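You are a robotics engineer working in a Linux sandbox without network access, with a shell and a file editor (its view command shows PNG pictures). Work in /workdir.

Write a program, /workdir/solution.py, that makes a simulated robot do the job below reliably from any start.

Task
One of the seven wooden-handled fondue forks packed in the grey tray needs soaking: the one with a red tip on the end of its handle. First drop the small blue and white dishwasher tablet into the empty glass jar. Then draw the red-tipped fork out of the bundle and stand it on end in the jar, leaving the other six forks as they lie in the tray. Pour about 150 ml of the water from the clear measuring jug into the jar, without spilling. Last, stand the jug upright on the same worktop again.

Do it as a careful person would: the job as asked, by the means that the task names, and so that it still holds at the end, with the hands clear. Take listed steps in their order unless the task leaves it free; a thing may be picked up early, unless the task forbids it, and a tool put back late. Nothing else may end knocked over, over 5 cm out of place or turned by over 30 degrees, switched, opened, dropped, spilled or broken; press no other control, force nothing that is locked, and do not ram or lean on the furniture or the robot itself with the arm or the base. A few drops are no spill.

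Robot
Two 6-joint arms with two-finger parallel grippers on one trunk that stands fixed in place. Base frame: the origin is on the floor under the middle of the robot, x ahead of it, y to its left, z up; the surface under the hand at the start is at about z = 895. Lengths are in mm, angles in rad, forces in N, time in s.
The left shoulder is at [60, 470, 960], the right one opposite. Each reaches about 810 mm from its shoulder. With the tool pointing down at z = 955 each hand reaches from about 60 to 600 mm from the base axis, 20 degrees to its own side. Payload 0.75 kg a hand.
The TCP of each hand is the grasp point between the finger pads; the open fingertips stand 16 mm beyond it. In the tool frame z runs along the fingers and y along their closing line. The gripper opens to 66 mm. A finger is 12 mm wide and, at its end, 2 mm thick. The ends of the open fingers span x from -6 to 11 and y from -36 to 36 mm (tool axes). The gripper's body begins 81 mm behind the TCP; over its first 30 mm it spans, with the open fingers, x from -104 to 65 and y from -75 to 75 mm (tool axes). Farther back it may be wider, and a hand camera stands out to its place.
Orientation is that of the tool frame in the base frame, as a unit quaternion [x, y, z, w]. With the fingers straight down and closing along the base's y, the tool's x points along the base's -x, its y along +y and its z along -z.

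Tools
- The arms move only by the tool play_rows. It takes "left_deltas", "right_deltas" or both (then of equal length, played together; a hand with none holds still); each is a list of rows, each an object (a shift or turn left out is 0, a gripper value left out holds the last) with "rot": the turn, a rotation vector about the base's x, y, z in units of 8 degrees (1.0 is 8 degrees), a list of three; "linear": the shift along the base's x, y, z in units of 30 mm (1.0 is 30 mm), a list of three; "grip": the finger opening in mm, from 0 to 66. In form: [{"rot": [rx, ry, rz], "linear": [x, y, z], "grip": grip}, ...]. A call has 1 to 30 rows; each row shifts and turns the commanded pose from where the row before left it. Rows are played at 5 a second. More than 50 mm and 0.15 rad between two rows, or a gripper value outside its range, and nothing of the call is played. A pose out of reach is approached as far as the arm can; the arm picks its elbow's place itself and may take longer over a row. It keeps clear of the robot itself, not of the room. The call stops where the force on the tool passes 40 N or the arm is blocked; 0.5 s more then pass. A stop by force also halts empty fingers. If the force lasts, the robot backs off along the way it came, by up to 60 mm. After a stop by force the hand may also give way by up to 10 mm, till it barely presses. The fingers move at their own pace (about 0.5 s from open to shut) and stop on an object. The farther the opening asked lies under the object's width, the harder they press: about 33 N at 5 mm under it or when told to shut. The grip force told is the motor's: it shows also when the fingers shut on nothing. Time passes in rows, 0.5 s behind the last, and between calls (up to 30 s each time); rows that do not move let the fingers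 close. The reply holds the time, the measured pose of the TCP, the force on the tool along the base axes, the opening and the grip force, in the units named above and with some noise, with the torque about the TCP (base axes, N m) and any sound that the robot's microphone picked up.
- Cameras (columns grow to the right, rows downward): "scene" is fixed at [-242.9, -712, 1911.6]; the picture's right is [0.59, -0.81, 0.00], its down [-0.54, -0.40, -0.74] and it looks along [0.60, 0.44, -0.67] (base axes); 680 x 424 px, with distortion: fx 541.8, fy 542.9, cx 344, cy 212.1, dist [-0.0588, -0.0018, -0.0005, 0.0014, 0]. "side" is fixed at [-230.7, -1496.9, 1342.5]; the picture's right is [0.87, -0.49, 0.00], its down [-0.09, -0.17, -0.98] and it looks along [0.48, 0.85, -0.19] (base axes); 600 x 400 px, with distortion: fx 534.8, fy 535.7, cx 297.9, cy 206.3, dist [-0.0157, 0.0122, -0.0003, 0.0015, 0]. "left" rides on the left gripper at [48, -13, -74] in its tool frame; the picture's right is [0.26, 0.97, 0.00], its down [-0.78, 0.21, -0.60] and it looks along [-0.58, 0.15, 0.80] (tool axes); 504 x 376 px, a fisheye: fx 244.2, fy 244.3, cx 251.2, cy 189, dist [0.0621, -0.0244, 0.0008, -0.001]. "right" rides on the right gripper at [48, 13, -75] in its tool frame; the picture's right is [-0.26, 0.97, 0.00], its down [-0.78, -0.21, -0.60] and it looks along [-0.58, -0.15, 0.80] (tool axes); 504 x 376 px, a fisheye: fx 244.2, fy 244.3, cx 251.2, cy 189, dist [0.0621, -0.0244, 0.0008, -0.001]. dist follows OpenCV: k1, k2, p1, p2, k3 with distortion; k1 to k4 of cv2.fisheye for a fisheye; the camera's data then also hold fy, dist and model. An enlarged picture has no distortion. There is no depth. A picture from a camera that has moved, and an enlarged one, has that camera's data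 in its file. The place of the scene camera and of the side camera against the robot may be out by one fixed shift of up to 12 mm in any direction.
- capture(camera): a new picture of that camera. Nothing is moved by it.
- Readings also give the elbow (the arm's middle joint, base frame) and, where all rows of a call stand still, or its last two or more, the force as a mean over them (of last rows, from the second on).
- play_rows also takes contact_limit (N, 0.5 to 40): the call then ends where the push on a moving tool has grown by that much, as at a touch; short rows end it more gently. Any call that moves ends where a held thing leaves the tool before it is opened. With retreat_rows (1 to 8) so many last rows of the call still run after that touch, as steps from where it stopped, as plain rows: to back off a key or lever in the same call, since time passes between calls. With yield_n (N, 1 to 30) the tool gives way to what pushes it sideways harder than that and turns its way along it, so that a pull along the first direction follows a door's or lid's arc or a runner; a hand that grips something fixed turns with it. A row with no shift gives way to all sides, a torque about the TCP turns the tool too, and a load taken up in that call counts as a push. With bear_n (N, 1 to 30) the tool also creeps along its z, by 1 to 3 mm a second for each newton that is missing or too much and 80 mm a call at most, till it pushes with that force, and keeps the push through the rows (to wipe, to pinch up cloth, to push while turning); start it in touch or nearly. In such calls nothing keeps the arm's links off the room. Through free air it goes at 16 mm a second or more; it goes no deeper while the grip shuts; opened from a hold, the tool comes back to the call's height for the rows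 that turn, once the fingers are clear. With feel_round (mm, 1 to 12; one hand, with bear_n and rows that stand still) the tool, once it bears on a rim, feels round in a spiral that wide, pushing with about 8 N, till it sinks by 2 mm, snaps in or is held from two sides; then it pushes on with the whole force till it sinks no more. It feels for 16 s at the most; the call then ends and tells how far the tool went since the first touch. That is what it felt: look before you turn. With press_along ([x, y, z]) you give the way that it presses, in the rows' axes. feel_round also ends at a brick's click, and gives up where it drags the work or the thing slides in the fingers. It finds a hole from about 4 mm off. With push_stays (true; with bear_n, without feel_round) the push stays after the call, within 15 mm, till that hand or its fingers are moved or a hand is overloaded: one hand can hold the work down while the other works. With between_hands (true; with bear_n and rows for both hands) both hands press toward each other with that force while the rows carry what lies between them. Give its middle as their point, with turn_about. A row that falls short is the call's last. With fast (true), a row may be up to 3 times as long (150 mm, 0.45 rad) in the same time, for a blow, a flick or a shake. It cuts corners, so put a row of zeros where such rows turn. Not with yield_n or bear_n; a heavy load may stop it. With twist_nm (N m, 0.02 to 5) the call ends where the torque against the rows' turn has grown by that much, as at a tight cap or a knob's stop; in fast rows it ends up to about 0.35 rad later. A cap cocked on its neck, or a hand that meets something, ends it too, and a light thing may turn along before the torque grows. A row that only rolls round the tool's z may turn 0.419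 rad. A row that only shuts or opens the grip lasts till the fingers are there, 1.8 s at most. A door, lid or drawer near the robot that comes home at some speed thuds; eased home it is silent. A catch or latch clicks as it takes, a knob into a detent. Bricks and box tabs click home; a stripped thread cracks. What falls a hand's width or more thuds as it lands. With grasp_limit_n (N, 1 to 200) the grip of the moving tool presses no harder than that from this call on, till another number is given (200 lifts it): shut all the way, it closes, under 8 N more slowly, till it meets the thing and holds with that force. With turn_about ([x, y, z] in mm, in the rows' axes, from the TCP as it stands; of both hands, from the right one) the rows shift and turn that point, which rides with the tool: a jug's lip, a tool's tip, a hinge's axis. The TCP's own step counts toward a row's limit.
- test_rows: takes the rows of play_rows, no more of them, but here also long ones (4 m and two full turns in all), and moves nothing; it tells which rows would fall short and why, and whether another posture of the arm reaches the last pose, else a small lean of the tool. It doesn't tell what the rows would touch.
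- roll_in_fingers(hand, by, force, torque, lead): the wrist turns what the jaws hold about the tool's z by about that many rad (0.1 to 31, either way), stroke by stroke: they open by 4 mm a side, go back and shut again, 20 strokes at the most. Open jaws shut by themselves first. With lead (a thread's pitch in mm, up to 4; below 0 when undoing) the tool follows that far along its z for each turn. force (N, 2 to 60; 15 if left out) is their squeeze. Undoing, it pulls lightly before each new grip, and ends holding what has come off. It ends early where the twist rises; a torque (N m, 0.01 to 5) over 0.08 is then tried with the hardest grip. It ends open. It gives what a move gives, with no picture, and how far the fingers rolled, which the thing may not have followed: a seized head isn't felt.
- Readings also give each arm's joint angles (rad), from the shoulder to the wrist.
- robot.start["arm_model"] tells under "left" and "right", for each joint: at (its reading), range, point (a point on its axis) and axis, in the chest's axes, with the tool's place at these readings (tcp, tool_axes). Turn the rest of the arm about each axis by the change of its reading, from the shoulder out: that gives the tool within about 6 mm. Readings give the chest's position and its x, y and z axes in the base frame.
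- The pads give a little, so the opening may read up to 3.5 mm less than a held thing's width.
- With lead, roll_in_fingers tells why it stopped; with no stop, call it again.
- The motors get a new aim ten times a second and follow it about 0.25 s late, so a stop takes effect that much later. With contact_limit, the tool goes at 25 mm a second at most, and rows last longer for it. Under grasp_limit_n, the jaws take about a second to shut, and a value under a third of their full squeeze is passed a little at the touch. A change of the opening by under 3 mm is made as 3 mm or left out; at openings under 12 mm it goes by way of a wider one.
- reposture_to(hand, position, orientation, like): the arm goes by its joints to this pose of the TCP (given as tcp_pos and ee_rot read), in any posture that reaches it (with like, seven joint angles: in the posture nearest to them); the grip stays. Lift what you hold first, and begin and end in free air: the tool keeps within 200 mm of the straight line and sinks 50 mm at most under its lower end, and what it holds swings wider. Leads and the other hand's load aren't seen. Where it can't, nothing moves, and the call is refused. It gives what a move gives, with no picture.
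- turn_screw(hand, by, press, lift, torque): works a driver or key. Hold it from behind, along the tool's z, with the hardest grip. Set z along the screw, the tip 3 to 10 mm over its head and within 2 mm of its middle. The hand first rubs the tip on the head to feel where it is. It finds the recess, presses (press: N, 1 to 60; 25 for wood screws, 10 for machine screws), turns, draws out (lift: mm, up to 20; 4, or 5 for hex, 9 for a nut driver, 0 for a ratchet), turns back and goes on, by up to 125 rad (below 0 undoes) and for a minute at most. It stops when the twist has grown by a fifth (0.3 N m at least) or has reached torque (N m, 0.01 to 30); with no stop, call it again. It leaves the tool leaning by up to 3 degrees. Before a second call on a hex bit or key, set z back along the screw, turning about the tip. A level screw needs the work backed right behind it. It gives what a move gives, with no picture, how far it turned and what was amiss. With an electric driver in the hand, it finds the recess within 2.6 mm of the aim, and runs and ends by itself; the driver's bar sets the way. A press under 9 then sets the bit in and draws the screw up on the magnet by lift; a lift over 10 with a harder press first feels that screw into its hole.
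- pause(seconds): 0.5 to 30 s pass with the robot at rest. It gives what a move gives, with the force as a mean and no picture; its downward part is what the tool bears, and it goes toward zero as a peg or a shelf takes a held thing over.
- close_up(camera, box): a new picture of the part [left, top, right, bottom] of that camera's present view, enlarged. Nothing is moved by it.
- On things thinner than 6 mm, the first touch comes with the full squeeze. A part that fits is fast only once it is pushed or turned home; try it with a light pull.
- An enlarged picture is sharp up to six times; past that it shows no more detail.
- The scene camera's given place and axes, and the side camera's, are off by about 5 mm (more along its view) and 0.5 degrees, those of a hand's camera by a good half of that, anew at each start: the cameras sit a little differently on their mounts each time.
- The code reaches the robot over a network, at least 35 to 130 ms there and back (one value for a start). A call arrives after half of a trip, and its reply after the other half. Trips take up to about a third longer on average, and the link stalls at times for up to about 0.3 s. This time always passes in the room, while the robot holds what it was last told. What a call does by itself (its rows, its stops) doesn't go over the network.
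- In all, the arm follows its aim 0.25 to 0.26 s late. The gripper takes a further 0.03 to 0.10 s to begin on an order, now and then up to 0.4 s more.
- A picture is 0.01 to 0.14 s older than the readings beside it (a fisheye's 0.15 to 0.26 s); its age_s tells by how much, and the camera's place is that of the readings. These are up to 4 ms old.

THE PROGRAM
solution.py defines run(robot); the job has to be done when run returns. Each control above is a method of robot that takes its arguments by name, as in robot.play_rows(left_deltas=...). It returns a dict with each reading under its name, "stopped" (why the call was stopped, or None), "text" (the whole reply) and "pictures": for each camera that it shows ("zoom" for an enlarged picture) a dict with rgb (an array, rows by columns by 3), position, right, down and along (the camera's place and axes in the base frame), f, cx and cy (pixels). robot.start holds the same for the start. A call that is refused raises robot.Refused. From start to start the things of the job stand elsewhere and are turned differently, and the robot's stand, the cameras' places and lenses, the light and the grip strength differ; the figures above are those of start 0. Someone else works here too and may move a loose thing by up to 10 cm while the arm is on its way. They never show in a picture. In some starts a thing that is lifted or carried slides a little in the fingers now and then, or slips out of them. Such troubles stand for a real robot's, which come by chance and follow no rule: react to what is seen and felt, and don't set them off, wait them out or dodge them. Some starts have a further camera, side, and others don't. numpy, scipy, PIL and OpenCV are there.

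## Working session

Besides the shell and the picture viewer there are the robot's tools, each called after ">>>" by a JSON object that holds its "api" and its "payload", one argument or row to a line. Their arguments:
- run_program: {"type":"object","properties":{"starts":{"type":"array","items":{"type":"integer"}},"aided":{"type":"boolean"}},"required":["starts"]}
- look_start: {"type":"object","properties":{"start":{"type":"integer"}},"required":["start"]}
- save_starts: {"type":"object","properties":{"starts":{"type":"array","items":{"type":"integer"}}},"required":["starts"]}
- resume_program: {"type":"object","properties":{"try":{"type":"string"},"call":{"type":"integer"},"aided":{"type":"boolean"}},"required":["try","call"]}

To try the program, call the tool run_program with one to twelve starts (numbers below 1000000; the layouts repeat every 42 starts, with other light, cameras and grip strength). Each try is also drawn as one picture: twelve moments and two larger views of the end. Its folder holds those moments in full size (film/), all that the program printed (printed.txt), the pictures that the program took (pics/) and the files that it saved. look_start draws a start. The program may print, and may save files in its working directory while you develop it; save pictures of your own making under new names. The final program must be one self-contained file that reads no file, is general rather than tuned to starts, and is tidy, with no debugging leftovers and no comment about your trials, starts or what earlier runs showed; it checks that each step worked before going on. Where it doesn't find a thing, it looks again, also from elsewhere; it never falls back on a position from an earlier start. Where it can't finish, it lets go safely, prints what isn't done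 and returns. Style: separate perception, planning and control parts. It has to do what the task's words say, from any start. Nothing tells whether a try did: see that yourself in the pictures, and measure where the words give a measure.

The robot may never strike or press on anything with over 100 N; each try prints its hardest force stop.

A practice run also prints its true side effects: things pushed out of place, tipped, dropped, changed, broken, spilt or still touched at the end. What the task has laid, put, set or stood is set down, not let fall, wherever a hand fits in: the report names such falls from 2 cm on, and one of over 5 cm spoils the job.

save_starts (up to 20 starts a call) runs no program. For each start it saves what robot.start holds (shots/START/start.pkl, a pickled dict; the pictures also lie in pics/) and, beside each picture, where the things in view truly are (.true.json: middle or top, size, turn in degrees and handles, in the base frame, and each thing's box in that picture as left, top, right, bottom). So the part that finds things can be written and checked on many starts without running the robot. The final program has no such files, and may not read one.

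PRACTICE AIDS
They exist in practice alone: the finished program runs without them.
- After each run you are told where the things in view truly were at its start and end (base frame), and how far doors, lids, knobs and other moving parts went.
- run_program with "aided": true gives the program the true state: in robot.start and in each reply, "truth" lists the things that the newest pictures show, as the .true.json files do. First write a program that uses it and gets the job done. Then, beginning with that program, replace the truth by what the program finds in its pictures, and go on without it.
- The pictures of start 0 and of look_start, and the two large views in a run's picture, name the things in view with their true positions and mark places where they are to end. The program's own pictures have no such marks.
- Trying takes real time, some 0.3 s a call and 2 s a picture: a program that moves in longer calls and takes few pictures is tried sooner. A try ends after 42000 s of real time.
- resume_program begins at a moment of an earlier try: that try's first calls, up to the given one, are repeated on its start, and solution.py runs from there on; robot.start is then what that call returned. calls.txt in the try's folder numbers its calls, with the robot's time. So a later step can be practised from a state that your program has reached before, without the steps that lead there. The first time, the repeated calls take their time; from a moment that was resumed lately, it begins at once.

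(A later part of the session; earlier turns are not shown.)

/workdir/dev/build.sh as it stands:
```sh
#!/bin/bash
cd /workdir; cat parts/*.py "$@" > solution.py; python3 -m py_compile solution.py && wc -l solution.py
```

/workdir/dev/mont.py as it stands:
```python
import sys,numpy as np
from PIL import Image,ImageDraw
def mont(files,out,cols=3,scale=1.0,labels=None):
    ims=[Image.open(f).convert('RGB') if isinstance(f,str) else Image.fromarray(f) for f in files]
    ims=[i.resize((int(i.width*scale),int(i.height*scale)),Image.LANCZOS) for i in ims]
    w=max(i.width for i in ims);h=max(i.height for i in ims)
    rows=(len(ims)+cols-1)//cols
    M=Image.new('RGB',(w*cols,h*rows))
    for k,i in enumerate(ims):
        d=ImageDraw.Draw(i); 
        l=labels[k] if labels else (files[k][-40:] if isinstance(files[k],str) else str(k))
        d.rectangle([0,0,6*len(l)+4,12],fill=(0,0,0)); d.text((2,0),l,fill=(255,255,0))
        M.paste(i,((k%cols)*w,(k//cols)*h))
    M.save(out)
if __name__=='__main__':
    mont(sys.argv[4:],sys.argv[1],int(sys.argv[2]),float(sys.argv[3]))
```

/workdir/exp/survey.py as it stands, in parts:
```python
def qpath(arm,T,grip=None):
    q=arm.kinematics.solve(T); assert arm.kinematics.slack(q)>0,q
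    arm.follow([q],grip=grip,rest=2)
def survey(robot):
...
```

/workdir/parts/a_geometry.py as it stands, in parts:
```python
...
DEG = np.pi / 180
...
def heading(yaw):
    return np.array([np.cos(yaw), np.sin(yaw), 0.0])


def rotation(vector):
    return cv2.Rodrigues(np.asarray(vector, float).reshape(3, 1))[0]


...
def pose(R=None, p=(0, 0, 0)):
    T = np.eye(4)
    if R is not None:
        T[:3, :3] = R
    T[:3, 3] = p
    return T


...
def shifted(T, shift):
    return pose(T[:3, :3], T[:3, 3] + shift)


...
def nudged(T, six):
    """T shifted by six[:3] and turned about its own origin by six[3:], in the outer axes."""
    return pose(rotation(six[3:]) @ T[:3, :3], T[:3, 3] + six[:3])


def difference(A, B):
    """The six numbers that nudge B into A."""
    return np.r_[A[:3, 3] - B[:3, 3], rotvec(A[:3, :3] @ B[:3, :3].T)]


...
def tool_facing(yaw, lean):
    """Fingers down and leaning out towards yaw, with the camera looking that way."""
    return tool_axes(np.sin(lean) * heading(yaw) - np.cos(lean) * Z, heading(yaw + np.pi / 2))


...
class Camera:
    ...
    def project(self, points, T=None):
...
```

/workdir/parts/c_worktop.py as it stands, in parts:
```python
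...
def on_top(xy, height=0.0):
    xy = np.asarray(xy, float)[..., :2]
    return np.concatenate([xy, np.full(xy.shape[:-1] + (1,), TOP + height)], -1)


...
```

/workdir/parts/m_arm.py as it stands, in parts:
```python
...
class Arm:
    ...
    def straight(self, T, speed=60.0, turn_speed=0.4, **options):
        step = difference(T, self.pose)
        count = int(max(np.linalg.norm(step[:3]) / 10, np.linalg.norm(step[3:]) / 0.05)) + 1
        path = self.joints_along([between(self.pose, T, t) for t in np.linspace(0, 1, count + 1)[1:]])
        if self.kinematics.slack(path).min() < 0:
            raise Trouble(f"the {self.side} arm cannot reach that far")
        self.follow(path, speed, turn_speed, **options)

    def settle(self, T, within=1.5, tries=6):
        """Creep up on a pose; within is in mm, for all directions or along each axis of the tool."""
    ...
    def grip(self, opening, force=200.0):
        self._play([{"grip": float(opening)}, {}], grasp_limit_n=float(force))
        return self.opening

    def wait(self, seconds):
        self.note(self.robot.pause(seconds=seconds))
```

```bash
cd /workdir && python3 dev/mont.py out/m.png 2 1.2 start0/pics/000_scene.png start0/pics/000_side.png runs/012_start2/film/$(ls runs/012_start2/film | head -3 | tail -1) shots/7/pics/000_scene.png 2>&1; ls runs/012_start2 runs/012_start2/film runs/012_start2/pics shots/7 shots/7/pics; cat out/summ.txt | head -50; cat dev/summ2.py
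```

```text
runs/012_start2:
calls.txt
film
film.png
pics
printed.txt
rec.pkl
solution.py
views.pkl

runs/012_start2/film:
00_0s.png
01_8s.png
02_20s.png
03_31s.png
04_39s.png
05_53s.png
06_62s.png
07_74s.png
08_79s.png
09_86s.png
10_97s.png
11_100s.png

runs/012_start2/pics:
000_left.json
000_left.png
000_right.json
000_right.png
000_scene.json
000_scene.png
000_side.json
000_side.png
004_zoom.json
004_zoom.png
005_zoom.json
005_zoom.png
006_zoom.json
006_zoom.png
007_zoom.json
007_zoom.png
010_right.json
010_right.png
012_right.json
012_right.png
015_right.json
015_right.png
017_right.json
017_right.png
021_left.json
021_left.png
024_left.json
024_left.png
026_left.json
026_left.png
029_left.json
029_left.png
046_right.json
046_right.png
074_right.json
074_right.png

shots/7:
pics
start.pkl

shots/7/pics:
000_left.json
000_left.png
000_left.true.json
000_right.json
000_right.png
000_right.true.json
000_scene.json
000_scene.png
000_scene.true.json
000_side.json
000_side.png
000_side.true.json
0 ['scene', 'right', 'left', 'side'] cam [-242.9 -712.  1911.6] chest [-0.2, -0.1, 959.9] L [300.6, 470.0, 1157.6] R [300.6, -470.5, 1158.3]
     dishwasher tablet ([302.0, 86.0, 902.0], [26.0, 36.0, 14.0], 83.0) None
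     empty jar ([394.0, 157.0, 957.0], [88.0, 88.0, 125.0], -179.0) None
     measuring jug ([599.0, -163.0, 965.0], [143.0, 96.0, 140.0], -165.0) [[659.0, -147.0, 973.0]]
     fork tray ([370.0, -173.0, 910.0], [160.0, 250.0, 30.0], 0.0) None
     forks [((370.0, -170.0, 916.0), -90.0, 7), ((349.0, -170.0, 916.0), -90.0, 7), ((391.0, -170.0, 916.0), -90.0, 7), ((307.0, -170.0, 916.0), -90.0, 7), ((328.0, -170.0, 916.0), -90.0, 7)]
     other [('thermometer button', (366.0, -582.0, 917.0)), ('probe thermometer', (402.0, -681.0, 904.0)), ('kettle switch', (603.0, -438.0, 933.0)), ('kettle lid', (701.0, -385.0, 1110.0)), ('top utensil drawer', (495.0, -505.0, 796.0))]
1 ['scene', 'right', 'left', 'side'] cam [ 165.8 -885.5 2023.4] chest [-0.1, 0.2, 960.0] L [299.9, 470.1, 1158.2] R [272.8, -226.6, 1228.4]
     dishwasher tablet ([395.0, 9.0, 902.0], [26.0, 36.0, 14.0], -46.0) None
     empty jar ([499.0, 21.0, 957.0], [88.0, 88.0, 125.0], 119.0) None
     measuring jug ([636.0, -216.0, 965.0], [143.0, 96.0, 140.0], -118.0) [[665.0, -161.0, 973.0]]
     fork tray ([370.0, -243.0, 910.0], [160.0, 250.0, 30.0], 0.0) None
     forks [((370.0, -240.0, 916.0), -90.0, 7), ((349.0, -240.0, 916.0), -90.0, 7), ((391.0, -240.0, 916.0), -90.0, 7), ((307.0, -240.0, 916.0), -90.0, 7), ((328.0, -240.0, 916.0), -90.0, 7), ((412.0, -240.0, 916.0), -90.0, 7), ((433.0, -240.0, 916.0), -90.0, 7)]
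     other [('tap spout', (655.0, 590.0, 1033.0))]
2 ['scene', 'right', 'left', 'side'] cam [ 325.4  627.2 1972.1] chest [0.0, 0.1, 959.9] L [300.6, 469.7, 1158.0] R [289.8, -302.0, 1228.2]
     dishwasher tablet ([264.0, -87.0, 902.0], [26.0, 36.0, 14.0], 115.0) None
     empty jar ([298.0, 22.0, 957.0], [88.0, 88.0, 125.0], -61.0) None
     measuring jug ([600.0, -226.0, 965.0], [143.0, 96.0, 140.0], -174.0) [[662.0, -219.0, 973.0]]
     fork tray ([320.0, -286.0, 910.0], [160.0, 250.0, 30.0], 0.0) None
     forks [((320.0, -283.0, 916.0), -90.0, 7), ((299.0, -283.0, 916.0), -90.0, 7), ((341.0, -283.0, 916.0), -90.0, 7), ((278.0, -283.0, 916.0), -90.0, 7), ((257.0, -283.0, 916.0), -90.0, 7), ((362.0, -283.0, 916.0), -90.0, 7), ((383.0, -283.0, 916.0), -90.0, 7)]
     other [('tap spout', (605.0, 590.0, 1033.0)), ('kettle lid', (650.0, -486.0, 1110.0)), ('kitchen tap lever', (714.0, 551.0, 1085.0))]
3 ['scene', 'right', 'left', 'side'] cam [-108.5  618.7 1867.4] chest [-0.2, 0.1, 959.9] L [300.2, 470.0, 1157.8] R [300.3, -470.0, 1158.6]
     dishwasher tablet ([297.0, 117.0, 902.0], [26.0, 36.0, 14.0], -129.0) None
     empty jar ([477.0, 44.0, 957.0], [88.0, 88.0, 125.0], -172.0) None
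     measuring jug ([481.0, -117.0, 965.0], [143.0, 96.0, 140.0], -81.0) [[472.0, -55.0, 973.0]]
     fork tray None 
     forks [((320.0, -94.0, 916.0), -90.0, 7), ((299.0, -94.0, 916.0), -90.0, 7), ((341.0, -94.0, 916.0), -90.0, 7)]
     other [('thermometer button', (316.0, -632.0, 917.0)), ('probe thermometer', (352.0, -731.0, 904.0)), ('kettle switch', (553.0, -488.0, 933.0)), ('kettle lid', (651.0, -435.0, 1110.0)), ('tap spout', (605.0, 640.0, 1033.0)), ('kettle', (650.0, -463.0, 1009.0)), ('top utensil drawer', (445.0, -555.0, 796.0)), ('kettle base', (650.0, -432.0, 906.0))]
4 ['scene', 'right', 'left', 'side'] cam [-234.1  550.4 1839.6] chest [0.1, -0.0, 960.0] L [300.5, 469.6, 1158.0] R [300.6, -470.5, 1158.1]
     dishwasher tablet ([314.0, 191.0, 902.0], [26.0, 36.0, 14.0], -151.0) None
     empty jar ([476.0, 150.0, 957.0], [88.0, 88.0, 125.0], -113.0) None
     measuring jug ([501.0, 5.0, 965.0], [143.0, 96.0, 140.0], 160.0) [[560.0, -16.0, 973.0]]
     fork tray None 
     forks [((320.0, 3.0, 916.0), -90.0, 7), ((299.0, 3.0, 916.0), -90.0, 7), ((341.0, 3.0, 916.0), -90.0, 7)]
     other [('thermometer button', (316.0, -632.0, 917.0)), ('probe thermometer', (352.0, -731.0, 904.0)), ('kettle switch', (553.0, -488.0, 933.0)), ('kettle lid', (651.0, -435.0, 1110.0)), ('tap spout', (605.0, 640.0, 1033.0)), ('kettle', (650.0, -463.0, 1009.0)), ('top utensil drawer', (445.0, -555.0, 796.0)), ('kettle base', (650.0, -432.0, 906.0))]
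5 ['scene', 'right', 'left', 'side'] cam [-142.5 -593.  2047.4] chest [-0.1, 0.1, 960.1] L [300.3, 470.4, 1158.1] R [300.6, -470.5, 1158.2]
     dishwasher tablet ([302.0, 8.0, 902.0], [26.0, 36.0, 14.0], -87.0) None
     empty jar ([440.0, -12.0, 957.0], [88.0, 88.0, 125.0], -103.0) None
     measuring jug ([593.0, -184.0, 965.0], [143.0, 96.0, 140.0], -9.0) [[531.0, -174.0, 973.0]]
     fork tray ([370.0, -268.0, 910.0], [160.0, 250.0, 30.0], 0.0) None
     forks [((370.0, -265.0, 916.0), -90.0, 7), ((349.0, -265.0, 916.0), -90.0, 7), ((391.0, -265.0, 916.0), -90.0, 7), ((307.0, -265.0, 916.0), -90.0, 7), ((328.0, -265.0, 916.0), -90.0, 7), ((412.0, -265.0, 916.0), -90.0, 7), ((433.0, -265.0, 916.0), -90.0, 7)]
     other [('thermometer button', (366.0, -582.0, 917.0)), ('probe thermometer', (402.0, -681.0, 904.0)), ('kettle switch', (603.0, -438.0, 933.0))]
6 ['scene', 'right', 'left', 'side'] cam [-522.1 -830.3 2194.6] chest [0.1, -0.1, 960.0] L [300.2, 469.9, 1157.8] R [300.6, -469.7, 1158.4]
     dishwasher tablet ([346.0, 57.0, 902.0], [26.0, 36.0, 14.0], 30.0) None
     empty jar ([451.0, 23.0, 957.0], [88.0, 88.0, 125.0], -37.0) None
     measuring jug ([527.0, -181.0, 965.0], [143.0, 96.0, 140.0], -88.0) [[524.0, -119.0, 973.0]]
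     fork tray ([320.0, -261.0, 910.0], [160.0, 250.0, 30.0], 0.0) None
     forks [((320.0, -258.0, 916.0), -90.0, 7), ((299.0, -258.0, 916.0), -90.0, 7), ((341.0, -258.0, 916.0), -90.0, 7), ((278.0, -258.0, 916.0), -90.0, 7), ((257.0, -258.0, 916.0), -90.0, 7)]
     other [('thermometer button', (316.0, -682.0, 917.0)), ('kettle switch', (553.0, -538.0, 933.0)), ('tap spout', (605.0, 590.0, 1033.0)), ('kettle lid', (651.0, -485.0, 1110.0)), ('probe thermometer', (352.0, -781.0, 904.0))]
7 ['scene', 'right', 'left', 'side'] cam [ 336.   524.7 2053.5] chest [-0.1, -0.1, 960.0] L [300.4, 470.2, 1158.0] R [300.6, -469.9, 1158.6]
import pickle,json,glob,os,numpy as np
for s in sorted(int(x) for x in os.listdir('shots')):
    st=pickle.load(open(f'shots/{s}/start.pkl','rb'))
    th={}
    for f in glob.glob(f'shots/{s}/pics/*.true.json'):
        for t in json.load(open(f))['things']:
            if 'centre' in t: th.setdefault(t['name'],{})[tuple(t['centre'])]=t
    def g(n):
        if n not in th: return None
        t=list(th[n].values())[0]
        return '%4d %4d %4d'%(t['centre'][0],t['centre'][1],t.get('yaw'))
    f=list(th.get('fondue fork',{}).values())
    j=list(th['measuring jug'].values())[0] if 'measuring jug' in th else None
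    print('%2d'%s,'S' if 'side' in st['pictures'] else '-','cam',st['pictures']['scene']['position'].round().astype(int),'tab',g('dishwasher tablet'),'jar',g('empty jar'),'jug',g('measuring jug'),'tray',g('fork tray'),'fork',(f[0]['centre'][:2],f[0]['yaw']) if f else None, 'L',np.round(st['left_tcp_pos']).astype(int)[1:],'R',np.round(st['right_tcp_pos']).astype(int)[1:], j['size'] if j and j['size']!=[143,96,140] else '')
```

View /workdir/out/m.png

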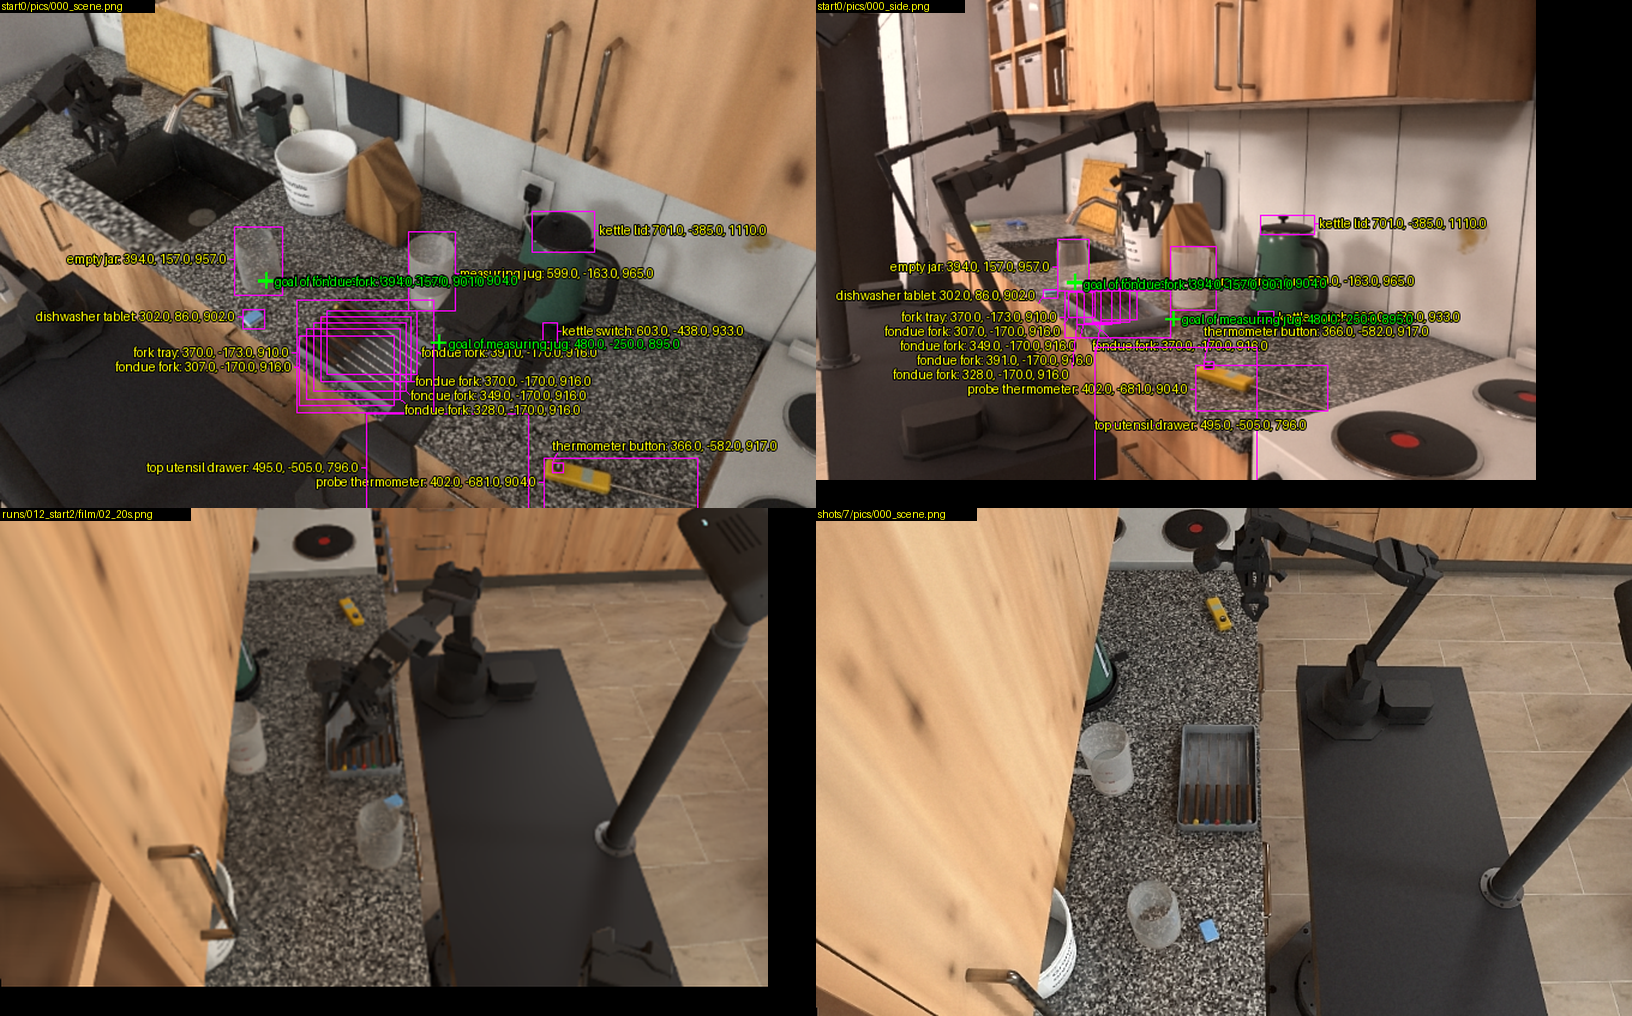

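```bash
cd /workdir && python3 dev/summ2.py | cut -c1-150 | head -42; cat shots/7/pics/000_scene.true.json | head -c 1500; ls runs/012_start2/pics; python3 dev/mont.py out/m.png 4 0.9 runs/012_start4/pics/0{10,12,15,17,21,24,26,29}_*.png 2>&1 | tail -1; ls runs/012_start4/pics/*.png
```

```text
 0 S cam [-243 -712 1912] tab  302   86   83 jar  394  157 -179 jug  599 -163 -165 tray  370 -173    0 fork ([370.0, -170.0], -90.0) L [ 470 1158] R [
 1 S cam [ 166 -886 2023] tab  395    9  -46 jar  499   21  119 jug  636 -216 -118 tray  370 -243    0 fork ([370.0, -240.0], -90.0) L [ 470 1158] R [
 2 S cam [ 325  627 1972] tab  264  -87  115 jar  298   22  -61 jug  600 -226 -174 tray  320 -286    0 fork ([320.0, -283.0], -90.0) L [ 470 1158] R [
 3 S cam [-108  619 1867] tab  297  117 -129 jar  477   44 -172 jug  481 -117  -81 tray None fork ([320.0, -94.0], -90.0) L [ 470 1158] R [-470 1159] 
 4 S cam [-234  550 1840] tab  314  191 -151 jar  476  150 -113 jug  501    5  160 tray None fork ([320.0, 3.0], -90.0) L [ 470 1158] R [-470 1158] 
 5 S cam [-142 -593 2047] tab  302    8  -87 jar  440  -12 -103 jug  593 -184   -9 tray  370 -268    0 fork ([370.0, -265.0], -90.0) L [ 470 1158] R [
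 6 S cam [-522 -830 2195] tab  346   57   30 jar  451   23  -37 jug  527 -181  -88 tray  320 -261    0 fork ([320.0, -258.0], -90.0) L [ 470 1158] R [
 7 S cam [ 336  525 2054] tab  382  114 -156 jar  477  105   13 jug  616 -217 -177 tray  370 -220    0 fork ([370.0, -217.0], -90.0) L [ 470 1158] R [
 8 S cam [ 286  767 2104] tab  363  249  165 jar  517  230    3 jug  532   67   79 tray  370   76    0 fork ([370.0, 79.0], -90.0) L [ 236 1228] R [-4
 9 S cam [  64  594 1970] tab  282  208  -57 jar  390  238  -90 jug  510  -36  -22 tray None fork ([320.0, 31.0], -90.0) L [ 470 1158] R [-470 1158] 
10 S cam [ 221  530 2066] tab  364   56   22 jar  455   58 -162 jug  541 -224  175 tray  370 -149    0 fork ([370.0, -146.0], -90.0) L [ 470 1158] R [
11 S cam [-298  557 1744] tab  324  101   44 jar  470  121  159 jug  476 -128  -95 tray  320 -126    0 fork ([320.0, -123.0], -90.0) L [ 471 1158] R [
12 S cam [ 106  857 2199] tab  303   20 -140 jar  404  -22  -63 jug  576 -224  -30 tray  320 -311    0 fork ([320.0, -308.0], -90.0) L [ 470 1159] R [
13 S cam [ 288  619 1977] tab  307   82  -28 jar  486   76  126 jug  543 -155  -20 tray None fork ([320.0, -84.0], -90.0) L [ 470 1158] R [-471 1158] 
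14 S cam [ 300  683 1925] tab  297  175  167 jar  485   12  -14 jug  521 -151  -92 tray  320 -159    0 fork ([320.0, -156.0], -90.0) L [ 470 1158] R [
15 S cam [-421 -811 2168] tab  384  148  -49 jar  534   83  108 jug  557  -87  -86 tray  370 -163    0 fork ([370.0, -160.0], -90.0) L [ 470 1158] R [
16 S cam [ -17  878 2138] tab  314  -16   97 jar  373  139  -23 jug  584 -212   32 tray  366 -180    0 fork ([366.0, -177.0], -90.0) L [ 470 1158] R [
17 S cam [ 317  586 2006] tab  274 -147  -82 jar  479  -27  -93 jug  565 -235   63 tray  320 -303    0 fork ([320.0, -300.0], -90.0) L [ 470 1158] R [
18 S cam [  99  513 2030] tab  294  137  -94 jar  509  155   59 jug  639 -154   -4 tray  406 -130    0 fork ([406.0, -127.0], -90.0) L [ 470 1158] R [
19 S cam [-129  585 2184] tab  290  180  158 jar  390  229  -90 jug  510  -17 -162 tray None fork ([320.0, 22.0], -90.0) L [ 223 1227] R [-470 1158] 
20 S cam [ 312  772 1803] tab  305  -38  104 jar  468 -109 -122 jug  542 -280 -166 tray  320 -315    0 fork ([320.0, -312.0], -90.0) L [ 470 1158] R [
21 S cam [-338 -790 1857] tab  252 -182  -97 jar  340  -58 -134 jug  603 -239  172 tray  320 -364    0 fork ([320.0, -361.0], -90.0) L [ 470 1158] R [
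22 S cam [ 112  696 1863] tab  361   48 -144 jar  464   48 -101 jug  505  -97  -21 tray  320 -144    0 fork ([320.0, -141.0], -90.0) L [ 470 1157] R [
23 S cam [ -15  602 1913] tab  244  -69 -170 jar  293   44  137 jug  602 -261  -13 tray  320 -241    0 fork ([320.0, -238.0], -90.0) L [ 470 1158] R [
24 S cam [ 498  544 1887] tab  349  249  -55 jar  440  282  -90 jug  529   37  -79 tray  370   72    0 fork ([370.0, 75.0], -90.0) L [ 296 1229] R [-4
25 S cam [ 345  800 1768] tab  286 -132  -67 jar  518 -173 -117 jug  468 -376   95 tray  320 -349    0 fork ([320.0, -346.0], -90.0) L [ 470 1158] R [
26 S cam [ 191  586 1992] tab  342   48  106 jar  437   44 -154 jug  560 -225   13 tray  370 -268    0 fork ([370.0, -265.0], -90.0) L [ 470 1158] R [
27 S cam [ 292  546 2020] tab  275   98  -58 jar  486  137   13 jug  588  -69  -14 tray  320 -145    0 fork ([320.0, -142.0], -90.0) L [ 470 1158] R [
28 S cam [  76  706 1877] tab  250  202 -177 jar  485  155  -97 jug  498  -52 -118 tray None fork ([320.0, -20.0], -90.0) L [ 470 1158] R [-470 1158] 
29 S cam [-161  640 1755] tab  364  193  133 jar  490  223  -90 jug  612   10    6 tray None fork ([420.0, 16.0], -90.0) L [ 470 1158] R [-470 1158] 
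30 S cam [ 196  683 1909] tab  307   61 -108 jar  409  122  -32 jug  524 -227    6 tray  320 -131    0 fork ([320.0, -128.0], -90.0) L [ 470 1158] R [
31 S cam [-233  808 2158] tab  269   94  113 jar  487  182   84 jug  511   30   12 tray None fork ([320.0, -77.0], -90.0) L [ 470 1158] R [-470 1159] 
32 S cam [  94  633 1964] tab  274  105  -25 jar  390  138  -90 jug  487  -44 -100 tray None fork ([320.0, -69.0], -90.0) L [ 470 1159] R [-470 1158] 
33 S cam [ 194  623 1972] tab  313  158   -2 jar  471   88 -177 jug  495  -84  103 tray None fork ([320.0, -22.0], -90.0) L [ 470 1158] R [-470 1158] 
34 S cam [-214 -552 2026] tab  313   -5  115 jar  435   25   -8 jug  543 -122  180 tray  320 -229    0 fork ([320.0, -226.0], -90.0) L [ 470 1158] R [
35 S cam [ -26  699 1825] tab  285  207   58 jar  459  134  -91 jug  496  -43   69 tray None fork ([320.0, 27.0], -90.0) L [ 470 1158] R [-471 1158] 
36 S cam [ 285  529 2082] tab  280  151  -90 jar  390  161  -90 jug  528 -180   86 tray None fork ([320.0, -46.0], -90.0) L [ 470 1158] R [-470 1158] 
37 S cam [ 149  473 2072] tab  379  125  -30 jar  527  147 -108 jug  544  -26    7 tray None fork ([370.0, -35.0], -90.0) L [ 469 1158] R [-470 1158] 
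38 S cam [ 301  591 2006] tab  322    4  -81 jar  387  147    0 jug  503 -125  152 tray  320 -181    0 fork ([320.0, -178.0], -90.0) L [ 470 1158] R [
39 S cam [  90  570 1964] tab  455 -117  134 jar  394   13 -127 jug  583 -184   -2 tray  370 -287    0 fork ([370.0, -284.0], -90.0) L [ 470 1158] R [
40 S cam [  31  904 2154] tab  306  105  146 jar  496   38   96 jug  494 -110  168 tray None fork ([320.0, -78.0], -90.0) L [ 470 1158] R [-470 1158] 
41 S cam [  53 -723 1996] tab  368  141 -159 jar  422  269  -48 jug  485 -202  100 tray None fork ([320.0, -80.0], -90.0) L [ 470 1158] R [-470 1159] 
{"time_s": 0.0, "things": [{"name": "dishwasher tablet", "centre": [382.0, 114.0, 902.0], "size": [26.0, 36.0, 14.0], "yaw": -156.0, "tilt": 0, "foot_top_z": [895.0, 909.0], "box": [319, 343, 336, 363]}, {"name": "empty jar", "centre": [477.0, 105.0, 957.0], "size": [88.0, 88.0, 125.0], "yaw": 13.0, "tilt": 0, "foot_top_z": [895.0, 1020.0], "box": [259, 311, 305, 368]}, {"name": "fondue fork", "centre": [370.0, -217.0, 916.0], "size": [246.0, 10.0, 10.0], "yaw": -90.0, "tilt": 7, "foot_top_z": [896.0, 935.0], "box": [332, 188, 338, 264]}, {"name": "empty jar", "top": [477.0, 105.0, 901.0], "size": [61.0, 61.0], "yaw": 13.0}, {"name": "measuring jug", "centre": [616.0, -217.0, 965.0], "size": [143.0, 96.0, 140.0], "yaw": -177.0, "tilt": 0, "foot_top_z": [895.0, 1035.0], "handles": [[678.0, -213.0, 973.0]], "box": [215, 178, 265, 240]}, {"name": "right worktop", "top": [480.0, -350.0, 895.0], "size": [1000.0, 360.0], "yaw": -90.0}, {"name": "fondue fork", "centre": [349.0, -217.0, 916.0], "size": [246.0, 10.0, 10.0], "yaw": -90.0, "tilt": 7, "foot_top_z": [896.0, 935.0], "box": [341, 188, 346, 265]}, {"name": "fondue fork", "centre": [391.0, -217.0, 916.0], "size": [246.0, 10.0, 10.0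], "yaw": -90.0, "tilt": 7, "foot_top_z": [896.0, 935.0], "box": [323, 188, 330, 264]}, {"name": "thermometer button", "centre": [366.0, -682.0, 917.0], "handles": [[366.0, -682.0, 921.0]], "moves": "slides", "axis": [0.0, 0.0, -1.0], "now": -0.0, "shut_open": [0.0, 5.0], "box": [336, 90, 342, 95]},000_left.json
000_left.png
000_right.json
000_right.png
000_scene.json
000_scene.png
000_side.json
000_side.png
004_zoom.json
004_zoom.png
005_zoom.json
005_zoom.png
006_zoom.json
006_zoom.png
007_zoom.json
007_zoom.png
010_right.json
010_right.png
012_right.json
012_right.png
015_right.json
015_right.png
017_right.json
017_right.png
021_left.json
021_left.png
024_left.json
024_left.png
026_left.json
026_left.png
029_left.json
029_left.png
046_right.json
046_right.png
074_right.json
074_right.png
FileNotFoundError: [Errno 2] No such file or directory: 'runs/012_start4/pics/010_*.png'
runs/012_start4/pics/000_left.png
runs/012_start4/pics/000_right.png
runs/012_start4/pics/000_scene.png
runs/012_start4/pics/000_side.png
runs/012_start4/pics/004_zoom.png
runs/012_start4/pics/005_zoom.png
runs/012_start4/pics/006_zoom.png
runs/012_start4/pics/007_zoom.png
runs/012_start4/pics/008_zoom.png
runs/012_start4/pics/009_zoom.png
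runs/012_start4/pics/012_right.png
runs/012_start4/pics/014_right.png
runs/012_start4/pics/017_right.png
runs/012_start4/pics/019_right.png
runs/012_start4/pics/023_left.png
runs/012_start4/pics/026_left.png
runs/012_start4/pics/028_left.png
runs/012_start4/pics/031_left.png
runs/012_start4/pics/056_right.png
runs/012_start4/pics/082_right.png
```

```bash
cd /workdir && python3 dev/mont.py out/m.png 4 0.9 runs/012_start4/pics/0{12,14,17,19,23,26,28,31}_*.png runs/012_start4/pics/00{5,6,7,8}_zoom.png; python3 - <<'E'
import json
d=json.load(open('/workdir/shots/7/pics/000_scene.true.json'))
for t in d['things']: print(t)
print({k:v for k,v in d.items() if k!='things'})
E
```

```text
{'name': 'dishwasher tablet', 'centre': [382.0, 114.0, 902.0], 'size': [26.0, 36.0, 14.0], 'yaw': -156.0, 'tilt': 0, 'foot_top_z': [895.0, 909.0], 'box': [319, 343, 336, 363]}
{'name': 'empty jar', 'centre': [477.0, 105.0, 957.0], 'size': [88.0, 88.0, 125.0], 'yaw': 13.0, 'tilt': 0, 'foot_top_z': [895.0, 1020.0], 'box': [259, 311, 305, 368]}
{'name': 'fondue fork', 'centre': [370.0, -217.0, 916.0], 'size': [246.0, 10.0, 10.0], 'yaw': -90.0, 'tilt': 7, 'foot_top_z': [896.0, 935.0], 'box': [332, 188, 338, 264]}
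{'name': 'empty jar', 'top': [477.0, 105.0, 901.0], 'size': [61.0, 61.0], 'yaw': 13.0}
{'name': 'measuring jug', 'centre': [616.0, -217.0, 965.0], 'size': [143.0, 96.0, 140.0], 'yaw': -177.0, 'tilt': 0, 'foot_top_z': [895.0, 1035.0], 'handles': [[678.0, -213.0, 973.0]], 'box': [215, 178, 265, 240]}
{'name': 'right worktop', 'top': [480.0, -350.0, 895.0], 'size': [1000.0, 360.0], 'yaw': -90.0}
{'name': 'fondue fork', 'centre': [349.0, -217.0, 916.0], 'size': [246.0, 10.0, 10.0], 'yaw': -90.0, 'tilt': 7, 'foot_top_z': [896.0, 935.0], 'box': [341, 188, 346, 265]}
{'name': 'fondue fork', 'centre': [391.0, -217.0, 916.0], 'size': [246.0, 10.0, 10.0], 'yaw': -90.0, 'tilt': 7, 'foot_top_z': [896.0, 935.0], 'box': [323, 188, 330, 264]}
{'name': 'thermometer button', 'centre': [366.0, -682.0, 917.0], 'handles': [[366.0, -682.0, 921.0]], 'moves': 'slides', 'axis': [0.0, 0.0, -1.0], 'now': -0.0, 'shut_open': [0.0, 5.0], 'box': [336, 90, 342, 95]}
{'name': 'probe thermometer', 'centre': [402.0, -781.0, 904.0], 'size': [34.0, 250.0, 18.0], 'yaw': -160.0, 'tilt': 0, 'foot_top_z': [895.0, 913.0], 'box': [316, 50, 347, 102]}
{'name': 'fork tray', 'centre': [370.0, -220.0, 910.0], 'size': [160.0, 250.0, 30.0], 'yaw': 0.0, 'tilt': 0, 'foot_top_z': [895.0, 925.0], 'box': [301, 181, 368, 270]}
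{'name': 'fondue fork', 'centre': [307.0, -217.0, 916.0], 'size': [246.0, 10.0, 10.0], 'yaw': -90.0, 'tilt': 7, 'foot_top_z': [896.0, 935.0], 'box': [358, 188, 363, 265]}
{'name': 'fondue fork', 'centre': [328.0, -217.0, 916.0], 'size': [246.0, 10.0, 10.0], 'yaw': -90.0, 'tilt': 7, 'foot_top_z': [896.0, 935.0], 'box': [350, 188, 354, 265]}
{'name': 'kettle switch', 'centre': [603.0, -538.0, 933.0], 'handles': [[599.0, -540.0, 937.0]], 'moves': 'turns', 'axis': [0.5, -0.87, 0.0], 'pivot': [637.0, -518.0, 933.0], 'now': 0.0, 'shut_open': [0.0, 14.0], 'box': [244, 119, 261, 130]}
{'name': 'tap spout', 'centre': [655.0, 590.0, 1033.0], 'handles': [[685.0, 582.0, 1070.0]], 'moves': 'turns', 'axis': [0.0, 0.0, 1.0], 'pivot': [775.0, 557.0, 1035.0], 'now': 0.0, 'shut_open': [-25.0, 55.0]}
{'name': 'fondue fork', 'centre': [412.0, -217.0, 916.0], 'size': [246.0, 10.0, 10.0], 'yaw': -90.0, 'tilt': 7, 'foot_top_z': [896.0, 935.0], 'box': [314, 188, 322, 264]}
{'time_s': 0.0}
```

View /workdir/out/m.png

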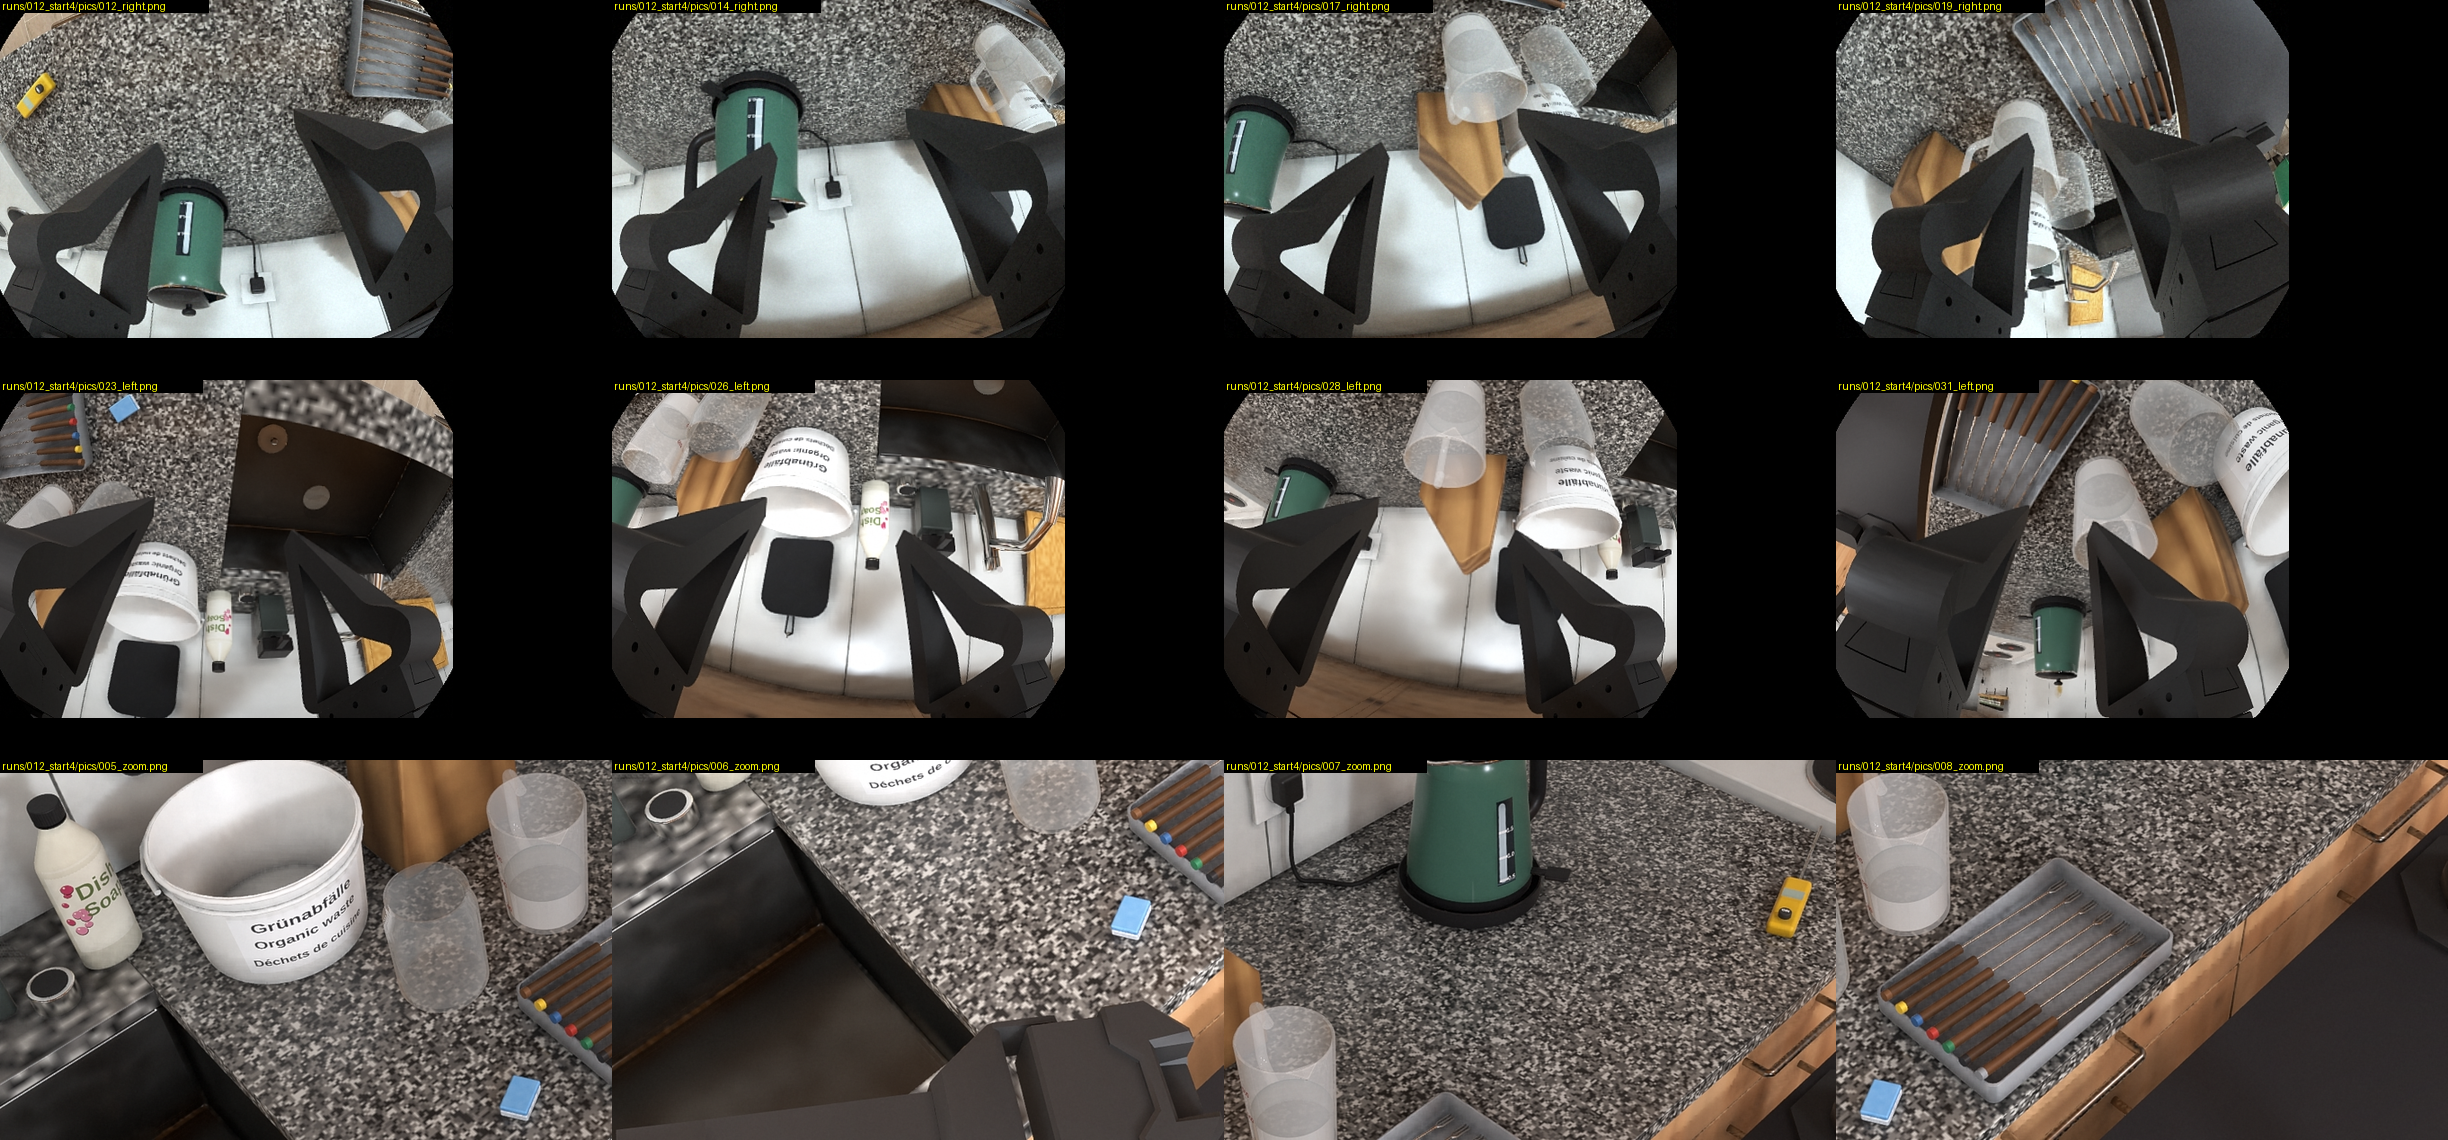

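```bash
cd /workdir && cat > dev/rec.py <<'E'


import pickle as _pickle, gc as _gc, builtins as _b
class _Rec:
    def __init__(s,robot,resume=None):
        s.r=robot; s.Refused=robot.Refused; s.old=[]
        if resume:
            s.old=_pickle.load(open('/workdir/runs/%s/rec.pkl'%resume[0],'rb'))[:resume[1]+1]
            s.log=[s.old.pop(0)]; s.start=s._full(s.log[0][2])
        else:
            s.start=robot.start; s.log=[('start',{},s._strip(robot.start))]
        s.replay=bool(resume)
    def _strip(s,r):
        r=dict(r)
        if 'pictures' in r: r['pictures']={k:dict(p,rgb=cv2.imencode('.png',p['rgb'])[1]) for k,p in r['pictures'].items()}
        return r
    def _full(s,r):
        r=dict(r)
        if 'pictures' in r: r['pictures']={k:dict(p,rgb=cv2.imdecode(p['rgb'],1)) for k,p in r['pictures'].items()}
        return r
    def _fix(s):
        for a in [o for o in _gc.get_objects() if isinstance(o,Arm)]:
            h=a.side; rd=lambda r:pose(Rotation.from_quat(r[h+'_ee_rot']).as_matrix(),r[h+'_tcp_pos']); C=rd(s.start)
            for n,k,r in s.log[1:]:
                for row in k.get(h+'_deltas',[]):
                    C=nudged(C,np.r_[30*np.array(row.get('linear',[0,0,0])),8*DEG*np.array(row.get('rot',[0,0,0]))])
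                if h+'_deltas' in k and r['stopped']: C=rd(r)
            a.command=C
    def __getattr__(s,n):
        def f(**k):
            if s.old:
                e=s.old.pop(0); assert e[0]==n,('replay differs at',len(s.log),e[0],n); s.log.append(e); r=s._full(e[2])
                if not s.old: s._fix(); print('--- live from call',len(s.log))
            else:
                r=getattr(s.r,n)(**k); s.log.append((n,k,s._strip(r)))
            s.last=r; return r
        return f
_run=run
def run(robot):
    r=_Rec(robot,globals().get('RESUME'))
    try: _run(r)
    finally: _pickle.dump(r.log,open('rec.pkl','wb'))
E
cat > exp/truth.py <<'E'


def things(robot,cam='scene',box=None):
    r=robot.close_up(camera=cam,box=box) if box else robot.capture(camera=cam)
    out={}
    for t in r.get('truth',[]):
        if 'centre' in t: out.setdefault(t['name'],t)
    return out
def jug_truth(robot,cam='scene'):
    t=things(robot,cam)['measuring jug']
    print('   [%d] jug'%(len(robot.log)-1),{k:v for k,v in t.items() if k not in('name','size','box')})
    yaw=t['yaw']*DEG
    return pose(rotation(yaw*Z),on_top(np.array(t['centre'])+23.5*heading(yaw)))
def zoom_at(robot,S,p,k=4):
    c=S.project(np.array(p,float)); tile=S.size/k; a=np.clip(c-tile/2,0,S.size-tile)
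    return robot.close_up(camera='scene',box=[int(v) for v in(*a,*(a+tile))])
E
cat > exp/e2.py <<'E'
def run(robot):
    arms,S,W,zooms,hand,park=survey(robot)
    print('survey done at call',len(robot.log)-1)
    a=arms['right']
    for az,pitch,z in((0,20,92),(45,20,92),(85,15,95)):
        J=jug_truth(robot)
        G=J@pose(tool_facing(az*DEG,(90-pitch)*DEG),[-87,0,z]); G=shifted(G,4*G[:3,2])
        pre=shifted(G,-60*G[:3,2])
        qpath(a,shifted(pre,[0,0,120]),30); a.straight(pre); a.settle(pre,2,3); a.straight(G); a.settle(G,2,3)
        print('az',az,'err',np.round(difference(G,a.pose)*[1,1,1,57,57,57],1)); a.wait(0.6); f0=a.force
        robot.capture(camera='right')
        print('grip',a.grip(0),robot.last['right_grip_force']); jug_truth(robot)
        a.straight(shifted(G,[0,0,25]),speed=30); a.wait(1); print('lifted',np.round(difference(a.pose,G)*[1,1,1,57,57,57],1),a.opening,a.force-f0); jug_truth(robot)
        a.straight(shifted(G,[0,0,50]),speed=30); a.wait(5); print('lifted',np.round(difference(a.pose,G)*[1,1,1,57,57,57],1),a.opening,a.force-f0); jug_truth(robot)
        zoom_at(robot,S,G[:3,3]); robot.capture(camera='right')
        a.straight(shifted(G,[0,0,8]),speed=30); a.straight(shifted(G,[0,0,-1]),speed=15); jug_truth(robot)
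        a.grip(30); a.straight(pre); a.straight(shifted(pre,[0,0,120]))
    jug_truth(robot)
E
dev/build.sh exp/survey.py exp/truth.py exp/e2.py dev/rec.py
```

```text
748 solution.py
```

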